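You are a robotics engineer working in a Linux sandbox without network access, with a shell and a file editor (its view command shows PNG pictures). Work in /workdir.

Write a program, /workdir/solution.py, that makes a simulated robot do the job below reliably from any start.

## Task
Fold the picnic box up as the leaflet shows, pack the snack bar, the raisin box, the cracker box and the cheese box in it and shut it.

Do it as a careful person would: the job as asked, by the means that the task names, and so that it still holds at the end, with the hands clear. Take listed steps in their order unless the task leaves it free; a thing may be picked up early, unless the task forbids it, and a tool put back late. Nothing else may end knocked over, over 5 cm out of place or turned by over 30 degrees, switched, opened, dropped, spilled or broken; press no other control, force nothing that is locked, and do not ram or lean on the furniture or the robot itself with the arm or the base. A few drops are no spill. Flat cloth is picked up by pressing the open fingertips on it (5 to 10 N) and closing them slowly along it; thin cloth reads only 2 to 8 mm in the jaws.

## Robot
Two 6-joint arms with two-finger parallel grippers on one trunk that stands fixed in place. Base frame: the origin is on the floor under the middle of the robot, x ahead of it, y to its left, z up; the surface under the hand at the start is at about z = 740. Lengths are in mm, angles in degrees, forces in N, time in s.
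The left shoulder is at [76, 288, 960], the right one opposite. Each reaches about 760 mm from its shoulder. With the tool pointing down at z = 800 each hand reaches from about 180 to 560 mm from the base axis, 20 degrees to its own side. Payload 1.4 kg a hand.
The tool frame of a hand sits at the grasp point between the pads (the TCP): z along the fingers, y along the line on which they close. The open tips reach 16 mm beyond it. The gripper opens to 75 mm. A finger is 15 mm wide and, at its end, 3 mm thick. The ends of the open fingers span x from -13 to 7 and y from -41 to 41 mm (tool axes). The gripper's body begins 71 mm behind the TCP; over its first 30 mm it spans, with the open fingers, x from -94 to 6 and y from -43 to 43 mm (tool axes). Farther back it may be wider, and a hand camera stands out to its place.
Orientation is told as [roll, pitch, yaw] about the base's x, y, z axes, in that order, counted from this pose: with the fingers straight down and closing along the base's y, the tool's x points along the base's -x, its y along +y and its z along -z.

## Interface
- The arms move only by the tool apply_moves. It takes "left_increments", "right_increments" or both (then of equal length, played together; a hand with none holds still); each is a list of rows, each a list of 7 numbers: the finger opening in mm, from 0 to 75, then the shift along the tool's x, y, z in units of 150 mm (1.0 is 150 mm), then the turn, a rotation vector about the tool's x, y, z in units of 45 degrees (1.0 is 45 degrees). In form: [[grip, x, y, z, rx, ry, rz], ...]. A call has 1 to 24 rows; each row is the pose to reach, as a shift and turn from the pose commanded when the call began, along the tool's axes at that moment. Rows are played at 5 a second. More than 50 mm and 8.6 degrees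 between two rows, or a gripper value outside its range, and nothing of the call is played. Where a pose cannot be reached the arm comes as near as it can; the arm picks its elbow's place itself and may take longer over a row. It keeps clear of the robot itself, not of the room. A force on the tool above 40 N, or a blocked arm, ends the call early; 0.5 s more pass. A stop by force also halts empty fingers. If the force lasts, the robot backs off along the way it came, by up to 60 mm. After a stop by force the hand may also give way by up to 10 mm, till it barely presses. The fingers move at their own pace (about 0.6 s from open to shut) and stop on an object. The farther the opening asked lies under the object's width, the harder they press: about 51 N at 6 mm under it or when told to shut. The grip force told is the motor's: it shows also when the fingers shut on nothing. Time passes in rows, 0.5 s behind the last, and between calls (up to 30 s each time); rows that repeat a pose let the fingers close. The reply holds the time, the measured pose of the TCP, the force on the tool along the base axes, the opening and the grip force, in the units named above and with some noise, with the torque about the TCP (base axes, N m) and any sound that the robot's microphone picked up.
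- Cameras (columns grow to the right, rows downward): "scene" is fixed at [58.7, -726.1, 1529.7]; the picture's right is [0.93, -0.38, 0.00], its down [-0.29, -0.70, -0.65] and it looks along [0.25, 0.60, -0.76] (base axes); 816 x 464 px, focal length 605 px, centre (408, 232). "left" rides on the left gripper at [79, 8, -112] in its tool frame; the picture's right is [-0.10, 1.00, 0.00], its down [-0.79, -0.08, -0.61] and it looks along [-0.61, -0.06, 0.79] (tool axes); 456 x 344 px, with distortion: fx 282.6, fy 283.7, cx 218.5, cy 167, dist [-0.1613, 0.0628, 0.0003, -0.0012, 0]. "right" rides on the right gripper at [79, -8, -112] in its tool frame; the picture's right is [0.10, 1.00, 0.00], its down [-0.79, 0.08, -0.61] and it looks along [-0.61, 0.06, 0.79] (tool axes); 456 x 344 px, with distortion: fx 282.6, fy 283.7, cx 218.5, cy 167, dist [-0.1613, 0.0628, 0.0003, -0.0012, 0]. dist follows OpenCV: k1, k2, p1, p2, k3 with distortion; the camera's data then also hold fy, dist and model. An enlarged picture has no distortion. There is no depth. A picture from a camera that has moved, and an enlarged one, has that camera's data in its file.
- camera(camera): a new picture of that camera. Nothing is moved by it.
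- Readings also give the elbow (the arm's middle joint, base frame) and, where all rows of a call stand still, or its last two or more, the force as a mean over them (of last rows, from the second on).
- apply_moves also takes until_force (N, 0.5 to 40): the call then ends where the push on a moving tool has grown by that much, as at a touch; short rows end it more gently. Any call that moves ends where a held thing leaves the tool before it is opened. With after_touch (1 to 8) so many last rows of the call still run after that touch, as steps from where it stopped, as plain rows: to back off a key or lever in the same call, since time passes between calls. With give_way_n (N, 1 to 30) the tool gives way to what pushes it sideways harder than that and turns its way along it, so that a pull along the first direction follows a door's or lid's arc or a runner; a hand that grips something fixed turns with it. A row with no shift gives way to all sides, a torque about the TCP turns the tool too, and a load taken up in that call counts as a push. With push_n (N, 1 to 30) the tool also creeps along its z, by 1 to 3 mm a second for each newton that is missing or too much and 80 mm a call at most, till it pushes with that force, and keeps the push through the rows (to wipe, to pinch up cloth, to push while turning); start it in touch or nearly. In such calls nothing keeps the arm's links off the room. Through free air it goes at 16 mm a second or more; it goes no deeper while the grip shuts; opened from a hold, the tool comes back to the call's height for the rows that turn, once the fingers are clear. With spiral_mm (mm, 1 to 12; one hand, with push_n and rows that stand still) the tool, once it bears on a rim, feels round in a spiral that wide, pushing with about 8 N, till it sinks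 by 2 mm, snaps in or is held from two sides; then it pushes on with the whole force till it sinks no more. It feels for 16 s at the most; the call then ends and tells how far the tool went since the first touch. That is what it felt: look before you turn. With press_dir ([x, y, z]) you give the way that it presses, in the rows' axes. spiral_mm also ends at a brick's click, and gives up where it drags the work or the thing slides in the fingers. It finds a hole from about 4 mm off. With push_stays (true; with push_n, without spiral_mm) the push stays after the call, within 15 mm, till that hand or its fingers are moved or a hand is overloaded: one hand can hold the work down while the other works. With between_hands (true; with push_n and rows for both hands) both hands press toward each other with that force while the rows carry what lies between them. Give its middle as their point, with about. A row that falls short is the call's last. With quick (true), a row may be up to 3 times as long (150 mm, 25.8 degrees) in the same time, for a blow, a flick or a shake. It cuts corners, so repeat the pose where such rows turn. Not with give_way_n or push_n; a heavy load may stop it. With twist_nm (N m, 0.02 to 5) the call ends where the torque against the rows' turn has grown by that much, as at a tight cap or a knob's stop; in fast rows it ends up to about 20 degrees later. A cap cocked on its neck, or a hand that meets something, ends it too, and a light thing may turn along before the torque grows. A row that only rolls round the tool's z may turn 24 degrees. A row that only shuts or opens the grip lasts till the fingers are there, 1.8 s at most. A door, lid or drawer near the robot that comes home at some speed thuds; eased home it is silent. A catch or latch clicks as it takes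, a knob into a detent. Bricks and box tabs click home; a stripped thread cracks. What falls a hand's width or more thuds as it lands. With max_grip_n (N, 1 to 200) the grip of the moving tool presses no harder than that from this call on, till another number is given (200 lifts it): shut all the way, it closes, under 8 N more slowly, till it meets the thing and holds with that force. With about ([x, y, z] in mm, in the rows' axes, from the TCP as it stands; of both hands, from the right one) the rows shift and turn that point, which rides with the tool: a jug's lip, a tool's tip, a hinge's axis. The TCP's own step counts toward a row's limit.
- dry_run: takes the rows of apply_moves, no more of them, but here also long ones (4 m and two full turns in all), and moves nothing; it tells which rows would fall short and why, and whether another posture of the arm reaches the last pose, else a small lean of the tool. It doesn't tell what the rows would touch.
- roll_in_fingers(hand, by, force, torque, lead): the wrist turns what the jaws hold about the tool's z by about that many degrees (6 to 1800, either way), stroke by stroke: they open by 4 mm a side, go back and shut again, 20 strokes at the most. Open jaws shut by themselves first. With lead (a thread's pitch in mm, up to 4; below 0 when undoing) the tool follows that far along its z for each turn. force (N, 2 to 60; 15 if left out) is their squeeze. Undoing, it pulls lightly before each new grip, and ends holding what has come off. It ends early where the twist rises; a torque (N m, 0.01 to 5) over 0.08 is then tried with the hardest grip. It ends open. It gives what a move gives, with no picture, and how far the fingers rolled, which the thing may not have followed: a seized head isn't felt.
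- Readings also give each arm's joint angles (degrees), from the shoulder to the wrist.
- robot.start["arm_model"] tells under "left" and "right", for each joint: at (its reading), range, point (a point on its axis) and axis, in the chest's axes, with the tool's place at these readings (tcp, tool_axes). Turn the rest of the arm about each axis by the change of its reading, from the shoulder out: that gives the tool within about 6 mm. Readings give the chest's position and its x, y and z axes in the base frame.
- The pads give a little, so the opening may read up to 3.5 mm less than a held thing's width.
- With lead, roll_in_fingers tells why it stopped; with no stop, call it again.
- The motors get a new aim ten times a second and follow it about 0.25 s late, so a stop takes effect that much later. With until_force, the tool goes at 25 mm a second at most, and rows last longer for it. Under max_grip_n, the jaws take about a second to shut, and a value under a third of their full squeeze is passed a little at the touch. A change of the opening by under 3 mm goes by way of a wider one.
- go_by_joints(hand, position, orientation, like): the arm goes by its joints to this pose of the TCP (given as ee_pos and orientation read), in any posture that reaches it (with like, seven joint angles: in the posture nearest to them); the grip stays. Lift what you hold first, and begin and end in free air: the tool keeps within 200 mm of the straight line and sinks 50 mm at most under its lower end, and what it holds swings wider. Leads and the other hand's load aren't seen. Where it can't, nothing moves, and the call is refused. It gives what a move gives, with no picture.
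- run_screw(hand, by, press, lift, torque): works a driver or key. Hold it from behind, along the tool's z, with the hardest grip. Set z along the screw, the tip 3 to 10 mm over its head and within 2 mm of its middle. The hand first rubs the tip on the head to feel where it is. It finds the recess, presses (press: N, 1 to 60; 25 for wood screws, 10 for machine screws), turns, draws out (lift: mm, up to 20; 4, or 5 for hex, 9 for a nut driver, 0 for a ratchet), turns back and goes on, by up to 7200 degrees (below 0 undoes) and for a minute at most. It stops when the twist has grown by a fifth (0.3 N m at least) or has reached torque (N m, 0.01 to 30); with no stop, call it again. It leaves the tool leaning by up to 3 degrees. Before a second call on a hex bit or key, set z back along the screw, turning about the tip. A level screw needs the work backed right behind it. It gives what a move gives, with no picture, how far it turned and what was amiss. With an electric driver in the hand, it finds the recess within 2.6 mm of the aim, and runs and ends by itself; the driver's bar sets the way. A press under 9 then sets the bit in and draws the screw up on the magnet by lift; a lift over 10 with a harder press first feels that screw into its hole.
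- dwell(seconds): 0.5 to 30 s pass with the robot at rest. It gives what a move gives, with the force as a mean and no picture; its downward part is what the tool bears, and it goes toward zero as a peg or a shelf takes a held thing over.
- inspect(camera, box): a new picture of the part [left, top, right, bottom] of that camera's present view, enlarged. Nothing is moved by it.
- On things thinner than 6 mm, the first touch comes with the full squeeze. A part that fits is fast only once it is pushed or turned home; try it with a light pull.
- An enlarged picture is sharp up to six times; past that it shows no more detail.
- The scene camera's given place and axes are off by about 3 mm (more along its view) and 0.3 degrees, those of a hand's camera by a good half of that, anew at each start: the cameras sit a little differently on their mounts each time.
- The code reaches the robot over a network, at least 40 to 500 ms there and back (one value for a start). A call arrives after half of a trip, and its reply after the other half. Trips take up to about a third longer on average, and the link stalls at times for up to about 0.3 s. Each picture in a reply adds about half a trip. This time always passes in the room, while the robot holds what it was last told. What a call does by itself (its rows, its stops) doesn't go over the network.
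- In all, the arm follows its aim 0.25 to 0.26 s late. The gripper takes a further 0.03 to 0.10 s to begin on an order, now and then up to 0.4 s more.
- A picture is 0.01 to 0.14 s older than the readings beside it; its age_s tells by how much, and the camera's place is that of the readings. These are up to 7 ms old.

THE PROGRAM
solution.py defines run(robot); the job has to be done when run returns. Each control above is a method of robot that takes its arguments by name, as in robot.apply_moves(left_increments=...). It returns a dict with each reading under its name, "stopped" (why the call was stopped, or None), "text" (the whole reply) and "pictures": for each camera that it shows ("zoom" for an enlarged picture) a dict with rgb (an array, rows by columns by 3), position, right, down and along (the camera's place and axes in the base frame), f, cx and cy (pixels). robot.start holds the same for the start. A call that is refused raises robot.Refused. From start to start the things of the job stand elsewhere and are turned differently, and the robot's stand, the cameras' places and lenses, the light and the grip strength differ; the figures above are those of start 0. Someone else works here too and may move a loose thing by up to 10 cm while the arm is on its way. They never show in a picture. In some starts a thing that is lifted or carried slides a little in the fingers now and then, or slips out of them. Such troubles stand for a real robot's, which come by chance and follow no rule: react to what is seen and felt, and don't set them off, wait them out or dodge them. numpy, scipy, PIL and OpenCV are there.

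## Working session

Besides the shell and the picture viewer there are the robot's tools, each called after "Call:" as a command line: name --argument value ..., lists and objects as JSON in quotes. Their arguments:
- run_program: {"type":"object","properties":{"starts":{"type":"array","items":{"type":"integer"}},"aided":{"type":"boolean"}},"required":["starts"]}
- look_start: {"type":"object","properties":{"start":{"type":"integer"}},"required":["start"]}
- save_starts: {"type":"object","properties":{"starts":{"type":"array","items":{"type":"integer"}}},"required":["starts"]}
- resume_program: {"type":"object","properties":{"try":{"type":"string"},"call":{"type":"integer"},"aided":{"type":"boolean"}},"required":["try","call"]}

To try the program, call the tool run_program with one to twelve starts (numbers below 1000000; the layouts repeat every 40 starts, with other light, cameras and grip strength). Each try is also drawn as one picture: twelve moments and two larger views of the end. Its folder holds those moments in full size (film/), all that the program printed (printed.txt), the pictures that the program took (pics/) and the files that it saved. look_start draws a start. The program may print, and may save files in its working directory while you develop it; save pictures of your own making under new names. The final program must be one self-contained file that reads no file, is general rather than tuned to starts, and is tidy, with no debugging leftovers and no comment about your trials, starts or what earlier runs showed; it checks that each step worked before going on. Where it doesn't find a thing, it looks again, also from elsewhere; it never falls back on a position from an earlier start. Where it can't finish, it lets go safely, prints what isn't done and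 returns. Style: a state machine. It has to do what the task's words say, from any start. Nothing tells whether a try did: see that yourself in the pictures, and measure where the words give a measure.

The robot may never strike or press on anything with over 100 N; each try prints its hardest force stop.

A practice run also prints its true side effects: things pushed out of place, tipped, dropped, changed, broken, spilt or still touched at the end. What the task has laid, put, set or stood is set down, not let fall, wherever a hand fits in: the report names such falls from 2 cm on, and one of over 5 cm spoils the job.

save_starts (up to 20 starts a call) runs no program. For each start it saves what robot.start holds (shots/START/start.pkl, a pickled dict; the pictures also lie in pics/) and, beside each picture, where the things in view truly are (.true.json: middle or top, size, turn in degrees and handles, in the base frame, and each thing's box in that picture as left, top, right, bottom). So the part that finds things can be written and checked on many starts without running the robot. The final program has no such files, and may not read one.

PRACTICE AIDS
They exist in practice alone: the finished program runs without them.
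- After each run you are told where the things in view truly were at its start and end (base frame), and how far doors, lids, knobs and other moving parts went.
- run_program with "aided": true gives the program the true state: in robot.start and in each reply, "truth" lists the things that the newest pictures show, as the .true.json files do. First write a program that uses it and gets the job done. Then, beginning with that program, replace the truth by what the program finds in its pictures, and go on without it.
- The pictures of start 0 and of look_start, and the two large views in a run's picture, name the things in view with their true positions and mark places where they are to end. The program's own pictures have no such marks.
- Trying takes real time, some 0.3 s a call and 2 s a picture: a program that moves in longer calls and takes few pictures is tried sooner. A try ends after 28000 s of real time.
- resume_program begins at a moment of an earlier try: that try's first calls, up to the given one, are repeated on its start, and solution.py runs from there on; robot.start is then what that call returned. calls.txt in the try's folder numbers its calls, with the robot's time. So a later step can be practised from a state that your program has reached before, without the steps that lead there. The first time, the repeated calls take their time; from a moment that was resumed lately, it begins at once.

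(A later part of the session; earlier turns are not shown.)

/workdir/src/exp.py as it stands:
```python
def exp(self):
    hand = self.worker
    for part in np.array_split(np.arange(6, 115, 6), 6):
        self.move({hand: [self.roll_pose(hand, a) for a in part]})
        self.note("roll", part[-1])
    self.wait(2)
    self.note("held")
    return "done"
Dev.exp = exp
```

```bash
cd /workdir && wc -l src/*.py && cat mk.py
```

```text
    95 src/base.py
    91 src/dev.py
    26 src/e1.py
     9 src/exp.py
    52 src/exp0.py
    50 src/geo.py
   141 src/hand.py
   778 src/job.py
   110 src/model.py
   174 src/rig.py
   148 src/snack.py
   234 src/view.py
  1908 total
"""mk.py [LAST] [snapfile [FIRST]]: build a development solution.py"""
import sys,os
a=sys.argv[1:]+['']*3
src=''.join(open(f'/workdir/src/{n}.py').read() for n in('base','model','geo','view','hand','snack','rig','job') if os.path.exists(f'/workdir/src/{n}.py'))
src+=f"\nTAIL={os.environ.get('TAIL',40 if a[1] else 2)}\nLAST={a[0]!r}\nFIRST={a[2]!r}\nSNAP={open(a[1]).read() if a[1] else ''!r}\n"+open('/workdir/src/dev.py').read()
if a[2].startswith('exp'): src+='\n'+open('/workdir/src/exp.py').read()
open('/workdir/solution.py','w').write(src)
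```

```bash
cd /workdir && cat src/job.py
```

```text
def tool_axes(box, side, out, front=0.0, camera=180.0):
    """Tool axes for a hand whose wrist leans outward and toward the box's front by these angles.

    The camera lies toward the front at 180 degrees and outward at 90."""
    up = box.way(-np.tan(np.radians(front)), side * np.tan(np.radians(out)), 1)
    return axes(-up, box.way(np.cos(np.radians(camera)), side * np.sin(np.radians(camera)), 0))


def tip_at(point, R, grip=0.0, finger=None):
    """The pose that puts the fingers' end at a point; with a direction for finger, the end of the finger on that side."""
    across = 0.0 if finger is None else np.sign(R[:, 1] @ finger) * grip / 2
    return Pose(point - R @ vec(-1.5, across, 16), R, grip)


def tip_of(pose):
    return pose.p + pose.R @ vec(-1.5, 0, 16)


def shifted(pose, shift):
    return pose._replace(p=pose.p + shift)


def pushing(pose, force):
    return pose._replace(push=force)


def bulge(R, normal, height):
    """How far the shut fingers stand out beyond their tip along a normal, up to this height above the tip."""
    corners = np.array([(x, y, 0) for x in (5.5, -5.5) for y in (-3, 3)]) @ R.T
    edges = np.array([(x, y, -1) for x in (0, -1) for y in (-0.15, 0.15)]) @ R.T
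    return (np.vstack([corners, corners + edges * height / edges[:, 2:]]) @ normal).max()


def ear_axes(box, side, end, angle, fold):
    """For an ear of the back wall (end 1) or front wall (end -1): the ways up its hinge, out to its end, and of its folding."""
    radial, normal = box.way(end * cos(angle), 0, sin(angle)), box.way(-end * sin(angle), 0, cos(angle))
    outward = box.way(0, side, 0)
    return radial, cos(fold) * outward + sin(fold) * normal, cos(fold) * normal - sin(fold) * outward


def square(turn):
    return 90 * round(turn / 90)


def blend(x, table):
    """The row of a table for this value of its first column."""
    table = np.array(table, float)
    return [np.interp(x, table[:, 0], column) for column in table.T[1:]]


class Job(Rig):
    """The state machine: each state is a method that returns the name of the next."""

    def __init__(self, robot):
        super().__init__(robot)
        self.worker = self.hands[0]
        self.parked, self.packed = [], []

    def note(self, *words, **more):
        pass

    # ---- seeing

    def measure(self, views, *folds, reach=12.0):
        """Bring the box's pose and these folds up to date from pictures."""
        box = self.box.copy()
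        for name in folds:
            tries = []
            for angle in self.box.folds.get(name, 0.0) + np.arange(-80, 41, 5.0):
                box.folds[name] = angle
                tries.append((sum(agreement(v, box) for v in views) - 2 * abs(angle - self.box.folds.get(name, 0.0)), angle))
            box.folds[name] = max(t for t in tries if t[1] > -6)[1]
        box, doubt, count = fit_box(views, box, folds, reach)
        self.note("measure", count, {k: round(v, 1) for k, v in doubt.items()}, views=views, box=box)
        if count < 20 or misfit(views, box) > 0.15:
            raise Trouble("the box is not as it should be")
        self.box = box

    def view_pose(self, hand, x, y, out, front, camera, distance):
        """A pose from which the hand's camera looks at a point of the table."""
        R = tool_axes(Box(0, 0, 0), hand.side, out, front, camera)
        eye = vec(x, y, TABLE) - distance * R @ vec(-0.37, 0, 0.93)
        return Pose(eye - R @ hand.eye, R, 75.0)

    def survey(self):
        """Find the blank."""
        self.travel({hand: self.rest_pose(hand, 75.0) for hand in self.hands})
        scene = self.look(None)
        self.box = fit_box([scene], search_box([scene], Box(360, 0, 0), 200, 42)[0])[0]
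        return "calibrate"

    def calibrate(self):
        """Look at the blank from several postures and learn the errors of both arms from it."""
        scene = self.look(None, False)
        sightings = [(None, None, scene, *place_camera(scene, self.box, vec(15, 15, 15, 2, 2, 2)))]
        for view in ((0, 90, 12, 0, 90, 330), (-60, 130, 20, 25, 110, 275), (10, 160, 5, 0, 140, 290),
                     (110, 130, 20, 0, 180, 260), (70, 110, 42, 0, 180, 295), (150, 120, 15, 30, 170, 280)):
            goals = {}
            for hand in self.hands:
                for away in range(0, 241, 40):
                    pose = self.view_pose(hand, self.box.x + view[0] + away, self.box.y + hand.side * view[1], *view[2:])
                    q = self.reach(hand, pose, 8)
                    if q is not None and (self.room(hand, q, 75)[[0, 2]] > (75, 50)).all():
                        goals[hand] = pose
                        break
            self.travel(goals)
            self.wait(0.5)
            for hand in goals:
                seen = self.look(hand, False)
                found = place_camera(seen, self.box, vec(15, 15, 15, 5, 5, 5))
                if found:
                    sightings.append((hand, hand.reading_of(seen), seen, *found))
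        self.box, self.scene_error, worst = calibrate(sightings, self.hands, self.box)
        self.note("calibrated", len(sightings), worst)
        return "find_all"

    # ---- moving snacks

    def ease(self, hand, pose):
        """The least of the margins that the arm has in this pose, in mm or degrees; below zero it won't do."""
        q = self.reach(hand, pose, 2)
        if q is None:
            return -99
        balls, room = hand.balls(q, pose.grip), self.room(hand, q, pose.grip)
        body, fingers = balls[6:33], balls[33:]
        return min((body[:, 2] - body[:, 3]).min() - TABLE - 12, card_gaps(body, self.box).min() - 10, card_gaps(fingers, self.box).min() + 12,
                   room[2] - 42, room[4] - 1, np.minimum(q - hand.arm.lo, hand.arm.hi - q).min() - 2, (q[2] - hand.arm.lo[2]) / 5)

    def choose_grasp(self, snack, goals, turns, leans, shares):
        """The hand, the grasp and the goal that suit best for taking a snack to one of these goals, and how well."""
        hand = self.hands[int(snack.y < 0)]
        grasps = [(abs(turn - square(turn)) / 4 + snack.width(turn) / 15 + leans.index(lean) / 2 + 12 * abs(share), turn, lean, share * snack.width(turn + 90))
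                  for turn in turns for lean in leans for share in shares if snack.width(turn) < 58]
        best = (-60, None, None, None)
        for cost, turn, lean, near in sorted(grasps):
            if 20 - cost <= best[0]:
                break
            take = min(12, self.ease(hand, snack.grasp(turn, lean, near, 32))) - cost
            for rank, goal in enumerate(goals):
                if take + 8 - rank / 10 <= best[0]:
                    break
                score = take + min(8, self.ease(hand, goal.grasp(square(turn), lean, near, 10))) - rank / 10
                if score > best[0]:
                    best = (score, hand, (turn, lean, near), goal)
        return best

    def find_snacks(self, names):
        """Look over both sides of the table, till these snacks are found."""
        views, found = [], dict.fromkeys(names)
        for k, view in enumerate(((490, 250, 5, 8, 90, 470), (490, 440, -12, 8, 90, 450), (600, 200, 0, 10, 180, 400), (330, 330, 0, -12, 180, 380), (480, 120, 25, 10, 90, 470))):
            self.travel({hand: self.view_pose(hand, view[0], hand.side * view[1], *view[2:]) for hand in self.hands})
            views += [self.look(hand) for hand in self.hands + [None] * (k == 2)]
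            if k:
                found = {name: snack or find_snack(views, name, self.box) for name, snack in found.items()}
                self.note("scan", k, found=found, views=views)
            if all(found.values()):
                self.snacks.update(found)
                return
        raise Trouble("the %s is not to be seen" % next(name for name in names if not found[name]))

    def pick(self, hand, snack, grasp):
        """Take a last close look at a snack and lift it; False if it is not where it was."""
        pose = snack.grasp(*grasp[:2], max(0.0, grasp[2]), 75)
        self.snacks[snack.name] = snack
        self.travel({hand: shifted(pose, 26 * EZ - (26 + 0.45 * snack.width(grasp[0] + 90)) * pose.R[:, 2])})
        self.true_up(hand)
        view = self.look(hand)
        seen = find_snack([view], snack.name, self.box, snack)
        self.note("close", found={snack.name: seen}, views=[view])
        if seen is None:
            raise Trouble("the %s is gone" % snack.name)
        seen.yaw = snack.yaw + (seen.yaw - snack.yaw + 90) % 180 - 90
        self.snacks[snack.name] = seen
        if np.hypot(seen.x - snack.x, seen.y - snack.y) > 18 or abs(seen.yaw - snack.yaw) > 20 or seen.size[2] != snack.size[2]:
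            return False
        del self.snacks[snack.name]
        pose = seen.grasp(*grasp, 32)
        self.move({hand: [shifted(pose, 16 * EZ - 36 * pose.R[:, 2]), shifted(pose, -20 * pose.R[:, 2]), pose]}, 11)
        self.set_grip(hand, 0, max_grip_n=6 if snack.name == "snack bar" else 14)
        pose = pose._replace(grip=0)
        held = seen.put(seen.x, seen.y, seen.yaw + grasp[0] - square(grasp[0]), seen.level).balls()
        hand.load = np.c_[(held[:, :3] - pose.p) @ pose.R, held[:, 3]]
        self.move({hand: [shifted(pose, 26 * EZ)]}, 13)
        self.note("picked", snack.name, grasp, self.reading[hand.name + "_opening"])
        self.check_hold(hand, seen.width(grasp[0]), snack.name)
        return True

    def check_hold(self, hand, width, name):
        if not -4.5 < self.reading[hand.name + "_opening"] - width < 4:
            raise Trouble("the %s is not in the fingers" % name)

    def place(self, hand, goal, grasp, height):
        pose = goal.grasp(square(grasp[0]), *grasp[1:], 12)
        shut = pose._replace(grip=0)
        self.travel({hand: shifted(shut, height * EZ)})
        self.true_up(hand)
        self.move({hand: [shifted(shut, 10 * EZ), shifted(shut, 4 * EZ), shifted(shut, -1 * EZ)]}, 14)
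        self.note("placed", self.reading[hand.name + "_opening"])
        self.check_hold(hand, goal.width(grasp[0]), goal.name)
        self.set_grip(hand, pose.grip, max_grip_n=200)
        hand.load = hand.load[:0]
        self.move({hand: [shifted(pose, (height + 30) * EZ)]}, 16)
        self.snacks[goal.name] = goal

    def park(self, snack):
        side = np.sign(snack.y)
        spots = [snack.put(x, side * 460, side * yaw + flip) for x in (500, 385, 440, 570, 320) for yaw in (15, -15, 45, -40) for flip in (0, 180)]
        others = [other.balls() for other in self.snacks.values()]
        spots = [spot for spot in spots if all(gap(spot.balls(), balls) > 40 for balls in others)]
        score, hand, grasp, goal = self.choose_grasp(snack, spots, [t + skew for t in (0, 90, 180, 270) for skew in (0, 20, -20)], (20, 35, 0, 47, -15, -28), (0, 0.25, -0.25))
        self.note("park", snack.name, score, grasp, vec(goal.x, goal.y, goal.yaw))
        self.worker = hand
        if self.pick(hand, snack, grasp):
            self.place(hand, goal, grasp, 26)
            self.parked.append(snack.name)

    def find_all(self):
        self.find_snacks([name for name in SNACKS if name not in self.packed])
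        return "pack" if self.box.folds.get("left inner") else "clear_table"

    def clear_table(self):
        """Move the snacks, one by one, to the sides of the table."""
        for name in sorted(self.snacks, key=lambda name: self.snacks[name].x):
            if np.abs(self.snacks[name].balls()[:, 1]).min() < 425 and name not in self.parked:
                self.park(self.snacks.pop(name))
                return "clear_table"
        return "square_up"

    def pack(self):
        """Set the next snack in the box: the bar along the front wall, the cartons in a row behind it."""
        first, second = sorted(("cheese box", "cracker box"), key=lambda name: 0 if name in self.packed[:2] else self.snacks[name].x + 1)
        for name, u, v, turn, leans in (("snack bar", -27, 0, 90, (8,)), (first, 24, 0, 0, (40,)), (second, 24, -52, 0, (40,)), ("raisin box", 24, 52, 0, (40,))):
            if name in self.packed:
                continue
            snack = self.snacks.pop(name)
            slots = [snack.put(*self.box.at(u, v, 0)[:2], self.box.yaw + turn + flip, TABLE + BOARD) for flip in (0, 180)]
            score, hand, grasp, goal = self.choose_grasp(snack, slots, (0, 180, 20, -20, 160, 200), leans, (0.15 * (turn == 0),))
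            self.note("pack", name, score, grasp)
            self.worker = hand
            self.travel({self.other(hand): self.rest_pose(self.other(hand))})
            if self.pick(hand, snack, grasp):
                self.place(hand, goal, grasp, 80)
                self.packed.append(name)
            return "pack"
        return "first_wing"

    # ---- holding and sliding

    def hold_pose(self, hand, place, z, box=None):
        u, v, grip, out, front = place
        box = box or self.box
        R = tool_axes(box, hand.side, out, front, 90)
        return tip_at(box.at(u, hand.side * v, BOARD + z + abs(R[2, 1]) * grip / 2), R, grip)

    def fits(self, hand, pose, box=None):
        """Whether the arm can take this pose, with its wrist clear of the box."""
        q = self.reach(hand, pose)
        return (q is not None and self.room(hand, q, pose.grip)[2] > 50
                and card_gaps(hand.balls(q)[6:20], box or self.box).min() > 22)

    def hold(self, hand, place, beside=None, force=25.0):
        """Press the box to the table with the fingertips, while the other hand goes to a pose beside it."""
        while place[4] > -10 and not self.fits(hand, self.hold_pose(hand, place, 0)):
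            place = (*place[:4], place[4] - 5)
        self.travel({hand: self.hold_pose(hand, place, 14), **({self.other(hand): beside} if beside else {})})
        self.true_up(hand)
        pose = self.hold_pose(hand, place, -1)
        self.move({hand: [pose, pushing(pose, -0.6 * force * EZ)]}, 4)
        self.move({hand: [pushing(pose, -np.clip(1.6 * force - self.force(hand)[2], 0, 1.4 * force) * EZ)]})

    def let_go(self, *hands):
        poses = {hand: pushing(hand.pose(), np.zeros(3)) for hand in hands}
        self.move({hand: [pose, shifted(pose, 18 * EZ)] for hand, pose in poses.items()}, 9)

    def touch(self, hand, pose):
        """Set the fingers on the table, which is where they should be in this pose, and learn their true height from it."""
        self.move({hand: [shifted(pose, -2 * EZ), pushing(shifted(pose, -2 * EZ), -9 * EZ)]}, 4)
        off = (self.force(hand)[2] - 9) / 2.5 - 2
        hand.errors[8] -= off
        hand.goal = shifted(hand.pose(), -off * EZ)
        self.note("touch", off)

    def slide(self, x, y, yaw, places, near=18.0):
        """Slide the box over the table with a fingertip of each hand pressed on it."""
        def between(k):
            return Box(*(vec(self.box.x, self.box.y, self.box.yaw) * (1 - k) + vec(x, y, yaw) * k), self.box.folds)

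        def pose(hand, place, k, z):
            return self.hold_pose(hand, (*place[:2], 0, 10, place[2]), z, between(k))
< truncated lines 292-521 >
... 35))]})
            self.note("ear in")

    def first_ears(self):
        self.fold_ears(self.hands[0])
        self.leave_rim(self.hands[1])
        return "second_ears"

    def second_ears(self):
        self.fold_ears(self.hands[1])
        return "first_side"

    def rise_pose(self, hand, angle, radius=None):
        """The shut fingers under a side wall that stands at this angle."""
        radius = radius or np.interp(angle, (20, 50), (116, 108))
        normal = self.box.way(0, -hand.side * sin(angle), cos(angle))
        point = self.box.at(-22, hand.side * (108.2 + radius * cos(angle)), BOARD / 2 + radius * sin(angle)) - 4.5 * normal
        return pushing(tip_at(point, tool_axes(self.box, hand.side, *blend(angle, ((20, 50, 0), (70, 45, 14))))), np.clip(angle / 10 - 1, 0, 2) * normal)

    def roll_pose(self, hand, angle):
        """One finger on the inner wall, which is rolled over by this angle, the other outside the outer wall.

        It first presses close to the wall's top, so that the outer crease takes most of the fold and later drives the tabs in."""
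        radius, top, lean, force = blend(angle, ((0, 42, 0, 45, 2.5), (30, 34, 27, 45, 4), (60, 24, 54, 45, 6), (90, 16, 82, 42, 9), (112, 16, 98, 36, 10),
                                                 (126, 31, 98, 22, 6), (140, 45, 98, 8, 3), (155, 52, 95, 2, 1), (166, 52, 82, 0, 0), (180, 52, 72, 0, 0)))
        way, normal = vec(-sin(angle), cos(angle)), vec(-cos(angle), -sin(angle))
        inner = vec(108.2 - 6.9 * sin(top), 64.6 + 6.9 * cos(top)) + radius * way - np.interp(angle, (0, 90), (4.5, 1.5)) * normal
        grip = (110.5 - inner[0]) / cos(lean) if angle >= 105 else np.interp(angle, (5, 40, 105), (0, 55, 33))
        pose = tip_at(self.box.at(-22, hand.side * inner[0], inner[1]), tool_axes(self.box, hand.side, lean, 17), grip, self.box.way(0, -hand.side, 0))
        return pushing(pose, force * self.box.way(0, hand.side * normal[0], normal[1]))

    def fold_side(self, hand):
        self.worker, holder = hand, self.other(hand)
        angle, lift = (84, 30) if hand.side < 0 else (88, 24)
        outside = self.rise_pose(hand, 4, 155)
        self.travel({hand: shifted(outside, 25 * EZ)})
        self.measure([self.look(hand)])
        self.move({hand: [self.rise_pose(hand, 4, 150)], holder: [self.rim_pose(holder, angle, lift=lift)]}, 8)
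        self.note("lifted")
        self.move({hand: [self.rise_pose(hand, 4.5, 120), self.rise_pose(hand, 12, 120)]}, 10)
        self.note("in")
        self.move({hand: [self.rise_pose(hand, a, 120) for a in (13, 14, 15)],
                   holder: [self.rim_pose(holder, angle, lift=6), self.rim_pose(holder, angle), self.rim_pose(holder, angle, down=10)]}, 6)
        self.note("under")
        self.follow_rim(holder)
        self.move({hand: [self.rise_pose(hand, 16)], holder: [self.rim_pose(holder, angle, down=10)]})
        self.move({hand: [self.rise_pose(hand, a) for a in np.arange(18, 55, 6)]})
        self.note("half")
        self.move({hand: [self.rise_pose(hand, a) for a in np.arange(60, 91, 6)]})
        self.follow_rim(holder)
        self.box.folds["front"] = 88
        self.move({hand: [self.rise_pose(hand, 90)], holder: [self.rim_pose(holder, 88, down=12)]})
        self.note("upright")
        return "roll_side"

    def seat_tabs(self, hand):
        """Squeeze the rolled wall shut, ease the grip so that its tabs sink into their slots, and press them home; True if they click."""
        home, self.clicks = self.roll_pose(hand, 180)._replace(grip=0), 0
        self.move({hand: [pushing(self.roll_pose(hand, a), 3 * EZ)._replace(grip=0) for a in (162, 171, 180)] + [shifted(home, 3 * EZ)] * 4})
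        felt = self.felt_pose(hand)
        middle = self.box.local(felt.p + felt.R @ vec(-1.5, 0, 16))[1]
        home = tip_at(self.box.at(-22, middle, 15), rot(self.box.way(hand.side, 0, 0), 1.5) @ felt.R)
        self.note("squeezed", middle, np.degrees(logm(felt.R @ self.roll_pose(hand, 180).R.T)))
        for opening in (8.5, 7.3, 9.2):
            self.tab(hand)
            self.move({hand: [pushing(shifted(home, (3 - 8 * k) * EZ), self.box.way(0, 1.5 * hand.side, -k * (78 - 8 * opening)))._replace(grip=opening)
                              for k in np.linspace(0, 1, 10)]})
            self.tab(hand)
            if self.clicks:
                break
            self.move({hand: [home._replace(grip=13), shifted(home, 4 * EZ)._replace(grip=13)] + [shifted(home, 3 * EZ)] * 4})
        top = tip_at(self.box.at(-17, middle - 3 * hand.side, 67), tool_axes(self.box, hand.side, 0, 17), 4)
        self.move({hand: [home._replace(grip=18), shifted(home, 66 * EZ)._replace(grip=18), shifted(top, 12 * EZ), shifted(top, 12 * EZ)]}, 16, 8)
        self.true_up(hand)
        self.move({hand: [top, pushing(top, self.box.way(0, -hand.side, -24))]}, 5)
        self.note("pressed")
        self.tab(hand)
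        self.move({hand: [top, shifted(top, 30 * EZ)]}, 14)
        return self.clicks > 0

    def roll_side(self):
        hand, holder = self.worker, self.other(self.worker)
        self.move({hand: [self.roll_pose(hand, a) for a in range(6, 115, 6)]})
        self.wait(2)
        self.note("held")
        self.move({hand: [self.roll_pose(hand, a) for a in range(120, 157, 6)]})
        self.tab(hand)
        if not self.seat_tabs(hand):
            raise Trouble("the tabs do not click")
        self.box.folds.update({hand.name + name: 90 for name in (" outer", " top", " inner", " front ear", " back ear")})
        self.note("rolled")
        self.follow_rim(holder)
        self.front_rest = 88
        self.leave_rim(holder)
        self.box.folds["back"] = 86
        return "second_side" if hand.side < 0 else "check_box"

    def first_side(self):
        return self.fold_side(self.hands[1])

    def second_side(self):
        self.take_rim(self.hands[1], shifted(self.rise_pose(self.hands[0], 4, 155), 25 * EZ))
        return self.fold_side(self.hands[0])

    def check_box(self):
        self.locate("back", "lid")
        return "pack"

    # ---- the lid

    def tuck_pose(self, hand, lid, tuck, grip=0.0, down=0.0):
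        """The fingers astride the end of the tuck flap, with the lid and the flap at these angles."""
        point, R = self.box.folded({"lid": lid, "tuck": tuck}).on("tuck", 293, hand.side * 62)
        radial, outward = R[:, 0], hand.side * R[:, 1]
        return pushing(tip_at(point, axes(-cos(55) * radial - sin(55) * outward, outward), grip), -down * EZ)

    def wing_pose(self, hand, angle, clear=0.0):
        """One finger on the outside of a wing that is folded by this angle, the other behind the lid."""
        hinge, R = self.box.on("lid", 211, hand.side * 96.5)
        up, outward, inside = R[:, 0], hand.side * R[:, 1], R[:, 2]
        normal = cos(angle) * inside - sin(angle) * outward
        point = hinge + 42 * (cos(angle) * outward + sin(angle) * inside) - (1.5 + 3 * max(cos(angle), 0) + 2 * sin(angle) + clear) * normal
        grip = (point - hinge) @ inside + np.interp(angle, (90, 125), (6, 1.5)) if angle > 90 else 48
        pose = tip_at(point, axes(-cos(25) * outward - sin(25) * up, -up), grip, inside)
        return pushing(pose, np.interp(angle, (0, 20, 100, 140), (0, 3, 3, 0)) * normal)

    def fold_wing(self, hand):
        self.worker, holder = hand, self.other(hand)
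        folds = self.box.folds
        astride = self.tuck_pose(holder, folds.get("lid", 0), folds.get("tuck", 0), 64)
        first = self.wing_pose(hand, 0, 22)
        self.travel({holder: shifted(astride, -50 * astride.R[:, 2]), hand: shifted(first, -45 * first.R[:, 2])})
        self.move({holder: [astride]}, 14)
        self.set_grip(holder, 0)
        folds.update({"lid": 0, "tuck": 0})
        self.move({holder: [self.tuck_pose(holder, 0, 0, down=6)], hand: [first]})
        self.note("tuck held", self.reading[holder.name + "_opening"])
        for part in np.array_split(np.arange(0, 161, 8), 2):
            self.move({hand: [self.wing_pose(hand, a) for a in part]})
            self.note("wing", part[-1], self.reading[hand.name + "_opening"])
        self.wait(3)
        self.note("creased")
        last = pushing(self.wing_pose(hand, 80), np.zeros(3))
        self.move({hand: [self.wing_pose(hand, a) for a in (140, 120, 100)] + [last, shifted(last, -45 * last.R[:, 2])]})
        folds[hand.name + " wing"] = 90
        self.note("wing in")

    def leave_tuck(self, hand, tuck):
        pose = self.tuck_pose(hand, 0, tuck, 40)
        self.move({hand: [pose._replace(grip=0)]})
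        self.set_grip(hand, 40)
        self.move({hand: [shifted(pose, -55 * pose.R[:, 2])]})
        self.box.folds["tuck"] = tuck
        self.note("left tuck")

    def first_wing(self):
        self.fold_wing(self.hands[1])
        self.leave_tuck(self.hands[0], 0)
        return "second_wing"

    def second_wing(self):
        hand, holder = self.hands
        self.fold_wing(hand)
        self.travel({hand: self.rest_pose(hand)})
        self.worker = holder
        self.move({holder: [self.tuck_pose(holder, -a / 25, a, down=5) for a in range(10, 91, 10)] + [self.tuck_pose(holder, -4, 95, down=5)]})
        self.wait(3)
        self.note("tuck creased")
        self.move({holder: [self.tuck_pose(holder, 0, a, down=3) for a in (80, 65)]})
        self.leave_tuck(holder, 52)
        return "shut_lid"

    def face_pose(self, hand, panel, radius, lid, tuck, force=0.0, clear=0.0, drag=0.0):
        """The shut fingers on the outside of a panel at this distance from its crease, with lid and tuck flap at these angles."""
        hinge, way = PANELS[panel][1:3]
        point, face = self.box.folded({"lid": lid, "tuck": tuck}).on(panel, *(hinge + radius * way)[:2], 0)
        lean = {"back": (45, -14), "front": (30, 41), "lid": (30, 10), "tuck": blend(lid + tuck, ((50, 36, 0), (170, 26, 28)))}[panel]
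        R = tool_axes(self.box, hand.side, *lean, 90)
        corners = np.array([(x, y, 0) for x in (5.5, -5.5) for y in (-2.5, 2.5)]) @ R.T
        pose = tip_at(point - corners[(corners @ face[:, 2]).argmax()] - clear * face[:, 2], R)
        return pushing(pose, force * face[:, 2] + drag * face[:, 0])

    def corner_axes(self, hand, lid, slope):
        """Tool axes for open fingers whose line falls by this slope from the lid toward its tuck flap, and the way they point."""
        inward, outward = self.box.way(sin(lid + slope - 90), 0, -cos(lid + slope - 90)), self.box.way(0, hand.side, 0)
        return axes(cos(26) * inward - sin(26) * outward, outward), inward

    def corner_pose(self, hand, lid, tuck, radius, force=0.0, drag=0.0, clear=0.0):
        """One finger on the tuck flap at this distance from its crease, the other over the lid."""
        point, face = self.box.folded({"lid": lid, "tuck": tuck}).on("tuck", 259 + radius, 0, 0)
        R, inward = self.corner_axes(hand, lid, 53)
        return pushing(tip_at(point - (2.4 + clear) * inward, R, 46, self.box.way(-1, 0, 0)), force * face[:, 2] + drag * face[:, 0])

    def press_pose(self, hand, lid, slope, grip, force):
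        """One finger on the lid, the other beyond its edge."""
        point, face = self.box.folded({"lid": lid}).on("lid", 224, 0, 0)
        R, inward = self.corner_axes(hand, lid, slope)
        return pushing(tip_at(point - 2.4 * inward, R, grip, self.box.way(1, 0, 0)), force * face[:, 2])

    def shut_lid(self):
        hand, stop = self.worker, self.other(self.worker)

        def on_tuck(*args):
            return self.face_pose(hand, "tuck", *args)

        self.travel({hand: on_tuck(18, 0, 51, 0, 25)})
        self.move({hand: [on_tuck(18, 0, 51), on_tuck(18, 5, 58, 4)]}, 8)
        for part in ((10, 20, 30, 40), (50, 56, 62)):
            self.move({hand: [on_tuck(18, a, 58, np.interp(a, (10, 50), (4, 2)), 0, np.interp(a, (30, 60), (0, 1))) for a in part]}, 12)
            self.note("lowering", part[-1])
        self.wait(2)
        self.move({hand: [on_tuck(18, 50, 55), on_tuck(18, 38, 53), on_tuck(25, 32, 51, 0, 15)]}, 14)
        self.box.folds.update({"lid": 35, "tuck": 51})
        self.note("lowered")
        self.travel({stop: self.face_pose(stop, "back", 46, 0, 0, 0, 25), hand: self.face_pose(hand, "front", 52, 0, 0, 0, 14)})
        self.box.folds["back"] = 90
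        self.move({stop: [self.face_pose(stop, "back", 46, 0, 0), self.face_pose(stop, "back", 46, 0, 0, 2)],
                   hand: [self.face_pose(hand, "front", 52, 0, 0, 0, 5), self.face_pose(hand, "front", 52, 0, 0, 4)]}, 5)
        self.note("felt")
        self.shift_box(self.tip_error(hand)[0])
        backed = self.box.local(self.felt_tip(stop))[0]
        above = self.corner_pose(hand, 35, 51, 40, clear=22)
        self.move({hand: [self.face_pose(hand, "front", 60, 0, 0, 0, 22), tip_at(self.box.at(-108, 0, 195), on_tuck(0, 90, 60).R), above]}, 25)
        self.true_up(hand)
        self.note("over")
        course = ((0, 35, 51, 40, 0, 0), (1, 47, 60, 40, 1.5, 0), (2, 54, 75, 38, 3.5, -0.6), (3, 56, 92, 37, 5, 0), (4, 58, 104, 38, 5, 1.5),
                  (5, 60, 110, 39, 5, 2), (6, 65, 110, 39, 5, 2.5), (7, 71, 104, 38, 4, 2.5))
        extra = np.zeros(3)
        for k in range(len(course)):
            path = [self.corner_pose(hand, *blend(max(0, k - part), course)) for part in (0.67, 0.33, 0)]
            self.move({hand: [pushing(pose, pose.push + extra) for pose in path],
                       stop: [pushing(stop.pose(), self.box.way(-max(1.5, pose.push @ self.box.way(1, 0, 0)), 0, 0)) for pose in path]}, 10)
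            self.shift_box(self.box.local(self.felt_tip(stop))[0] - backed)
            off = self.box.local(self.felt_tip(hand)) - self.box.local(tip_of(self.corner_pose(hand, *course[k][1:])))
            extra = np.clip(extra - self.box.way(*(off * vec(0.3, 0.1, 0.3))), -4, 4)
            self.note("tuck", k, off, extra, self.box.x)
        self.move({hand: [self.press_pose(hand, *row) for row in ((72, 40, 54, 3), (76, 15, 60, 4), (82, 3, 60, 5))], stop: [pushing(stop.pose(), np.zeros(3))] * 3}, 12)
        self.note("free")
        self.move({hand: [self.press_pose(hand, 92, -3, 60, 12)]}, 6)
        self.wait(6)
        self.note("shut")
        last = self.press_pose(hand, 90, -3, 60, 0)
        self.move({hand: [last, shifted(last, 10 * EZ), shifted(last, 110 * EZ)], stop: [self.face_pose(stop, "back", 46, 0, 0, 0, clear) for clear in (0, 5, 30)]}, 12)
        self.note("off")
        self.box.folds.update({"lid": 90, "tuck": 90})
        self.locate("lid")
        self.note("end")
        return "done"

    def felt_tip(self, hand):
        return tip_of(self.felt_pose(hand))

    def tip_error(self, hand):
        """How far the fingers' end is from where it is told to be, in the box's axes."""
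        return self.box.local(self.felt_tip(hand)) - self.box.local(tip_of(hand.pose()))

    def shift_box(self, u, v=0.0):
        self.box = Box(*self.box.at(u, v, 0)[:2], self.box.yaw, self.box.folds)
```

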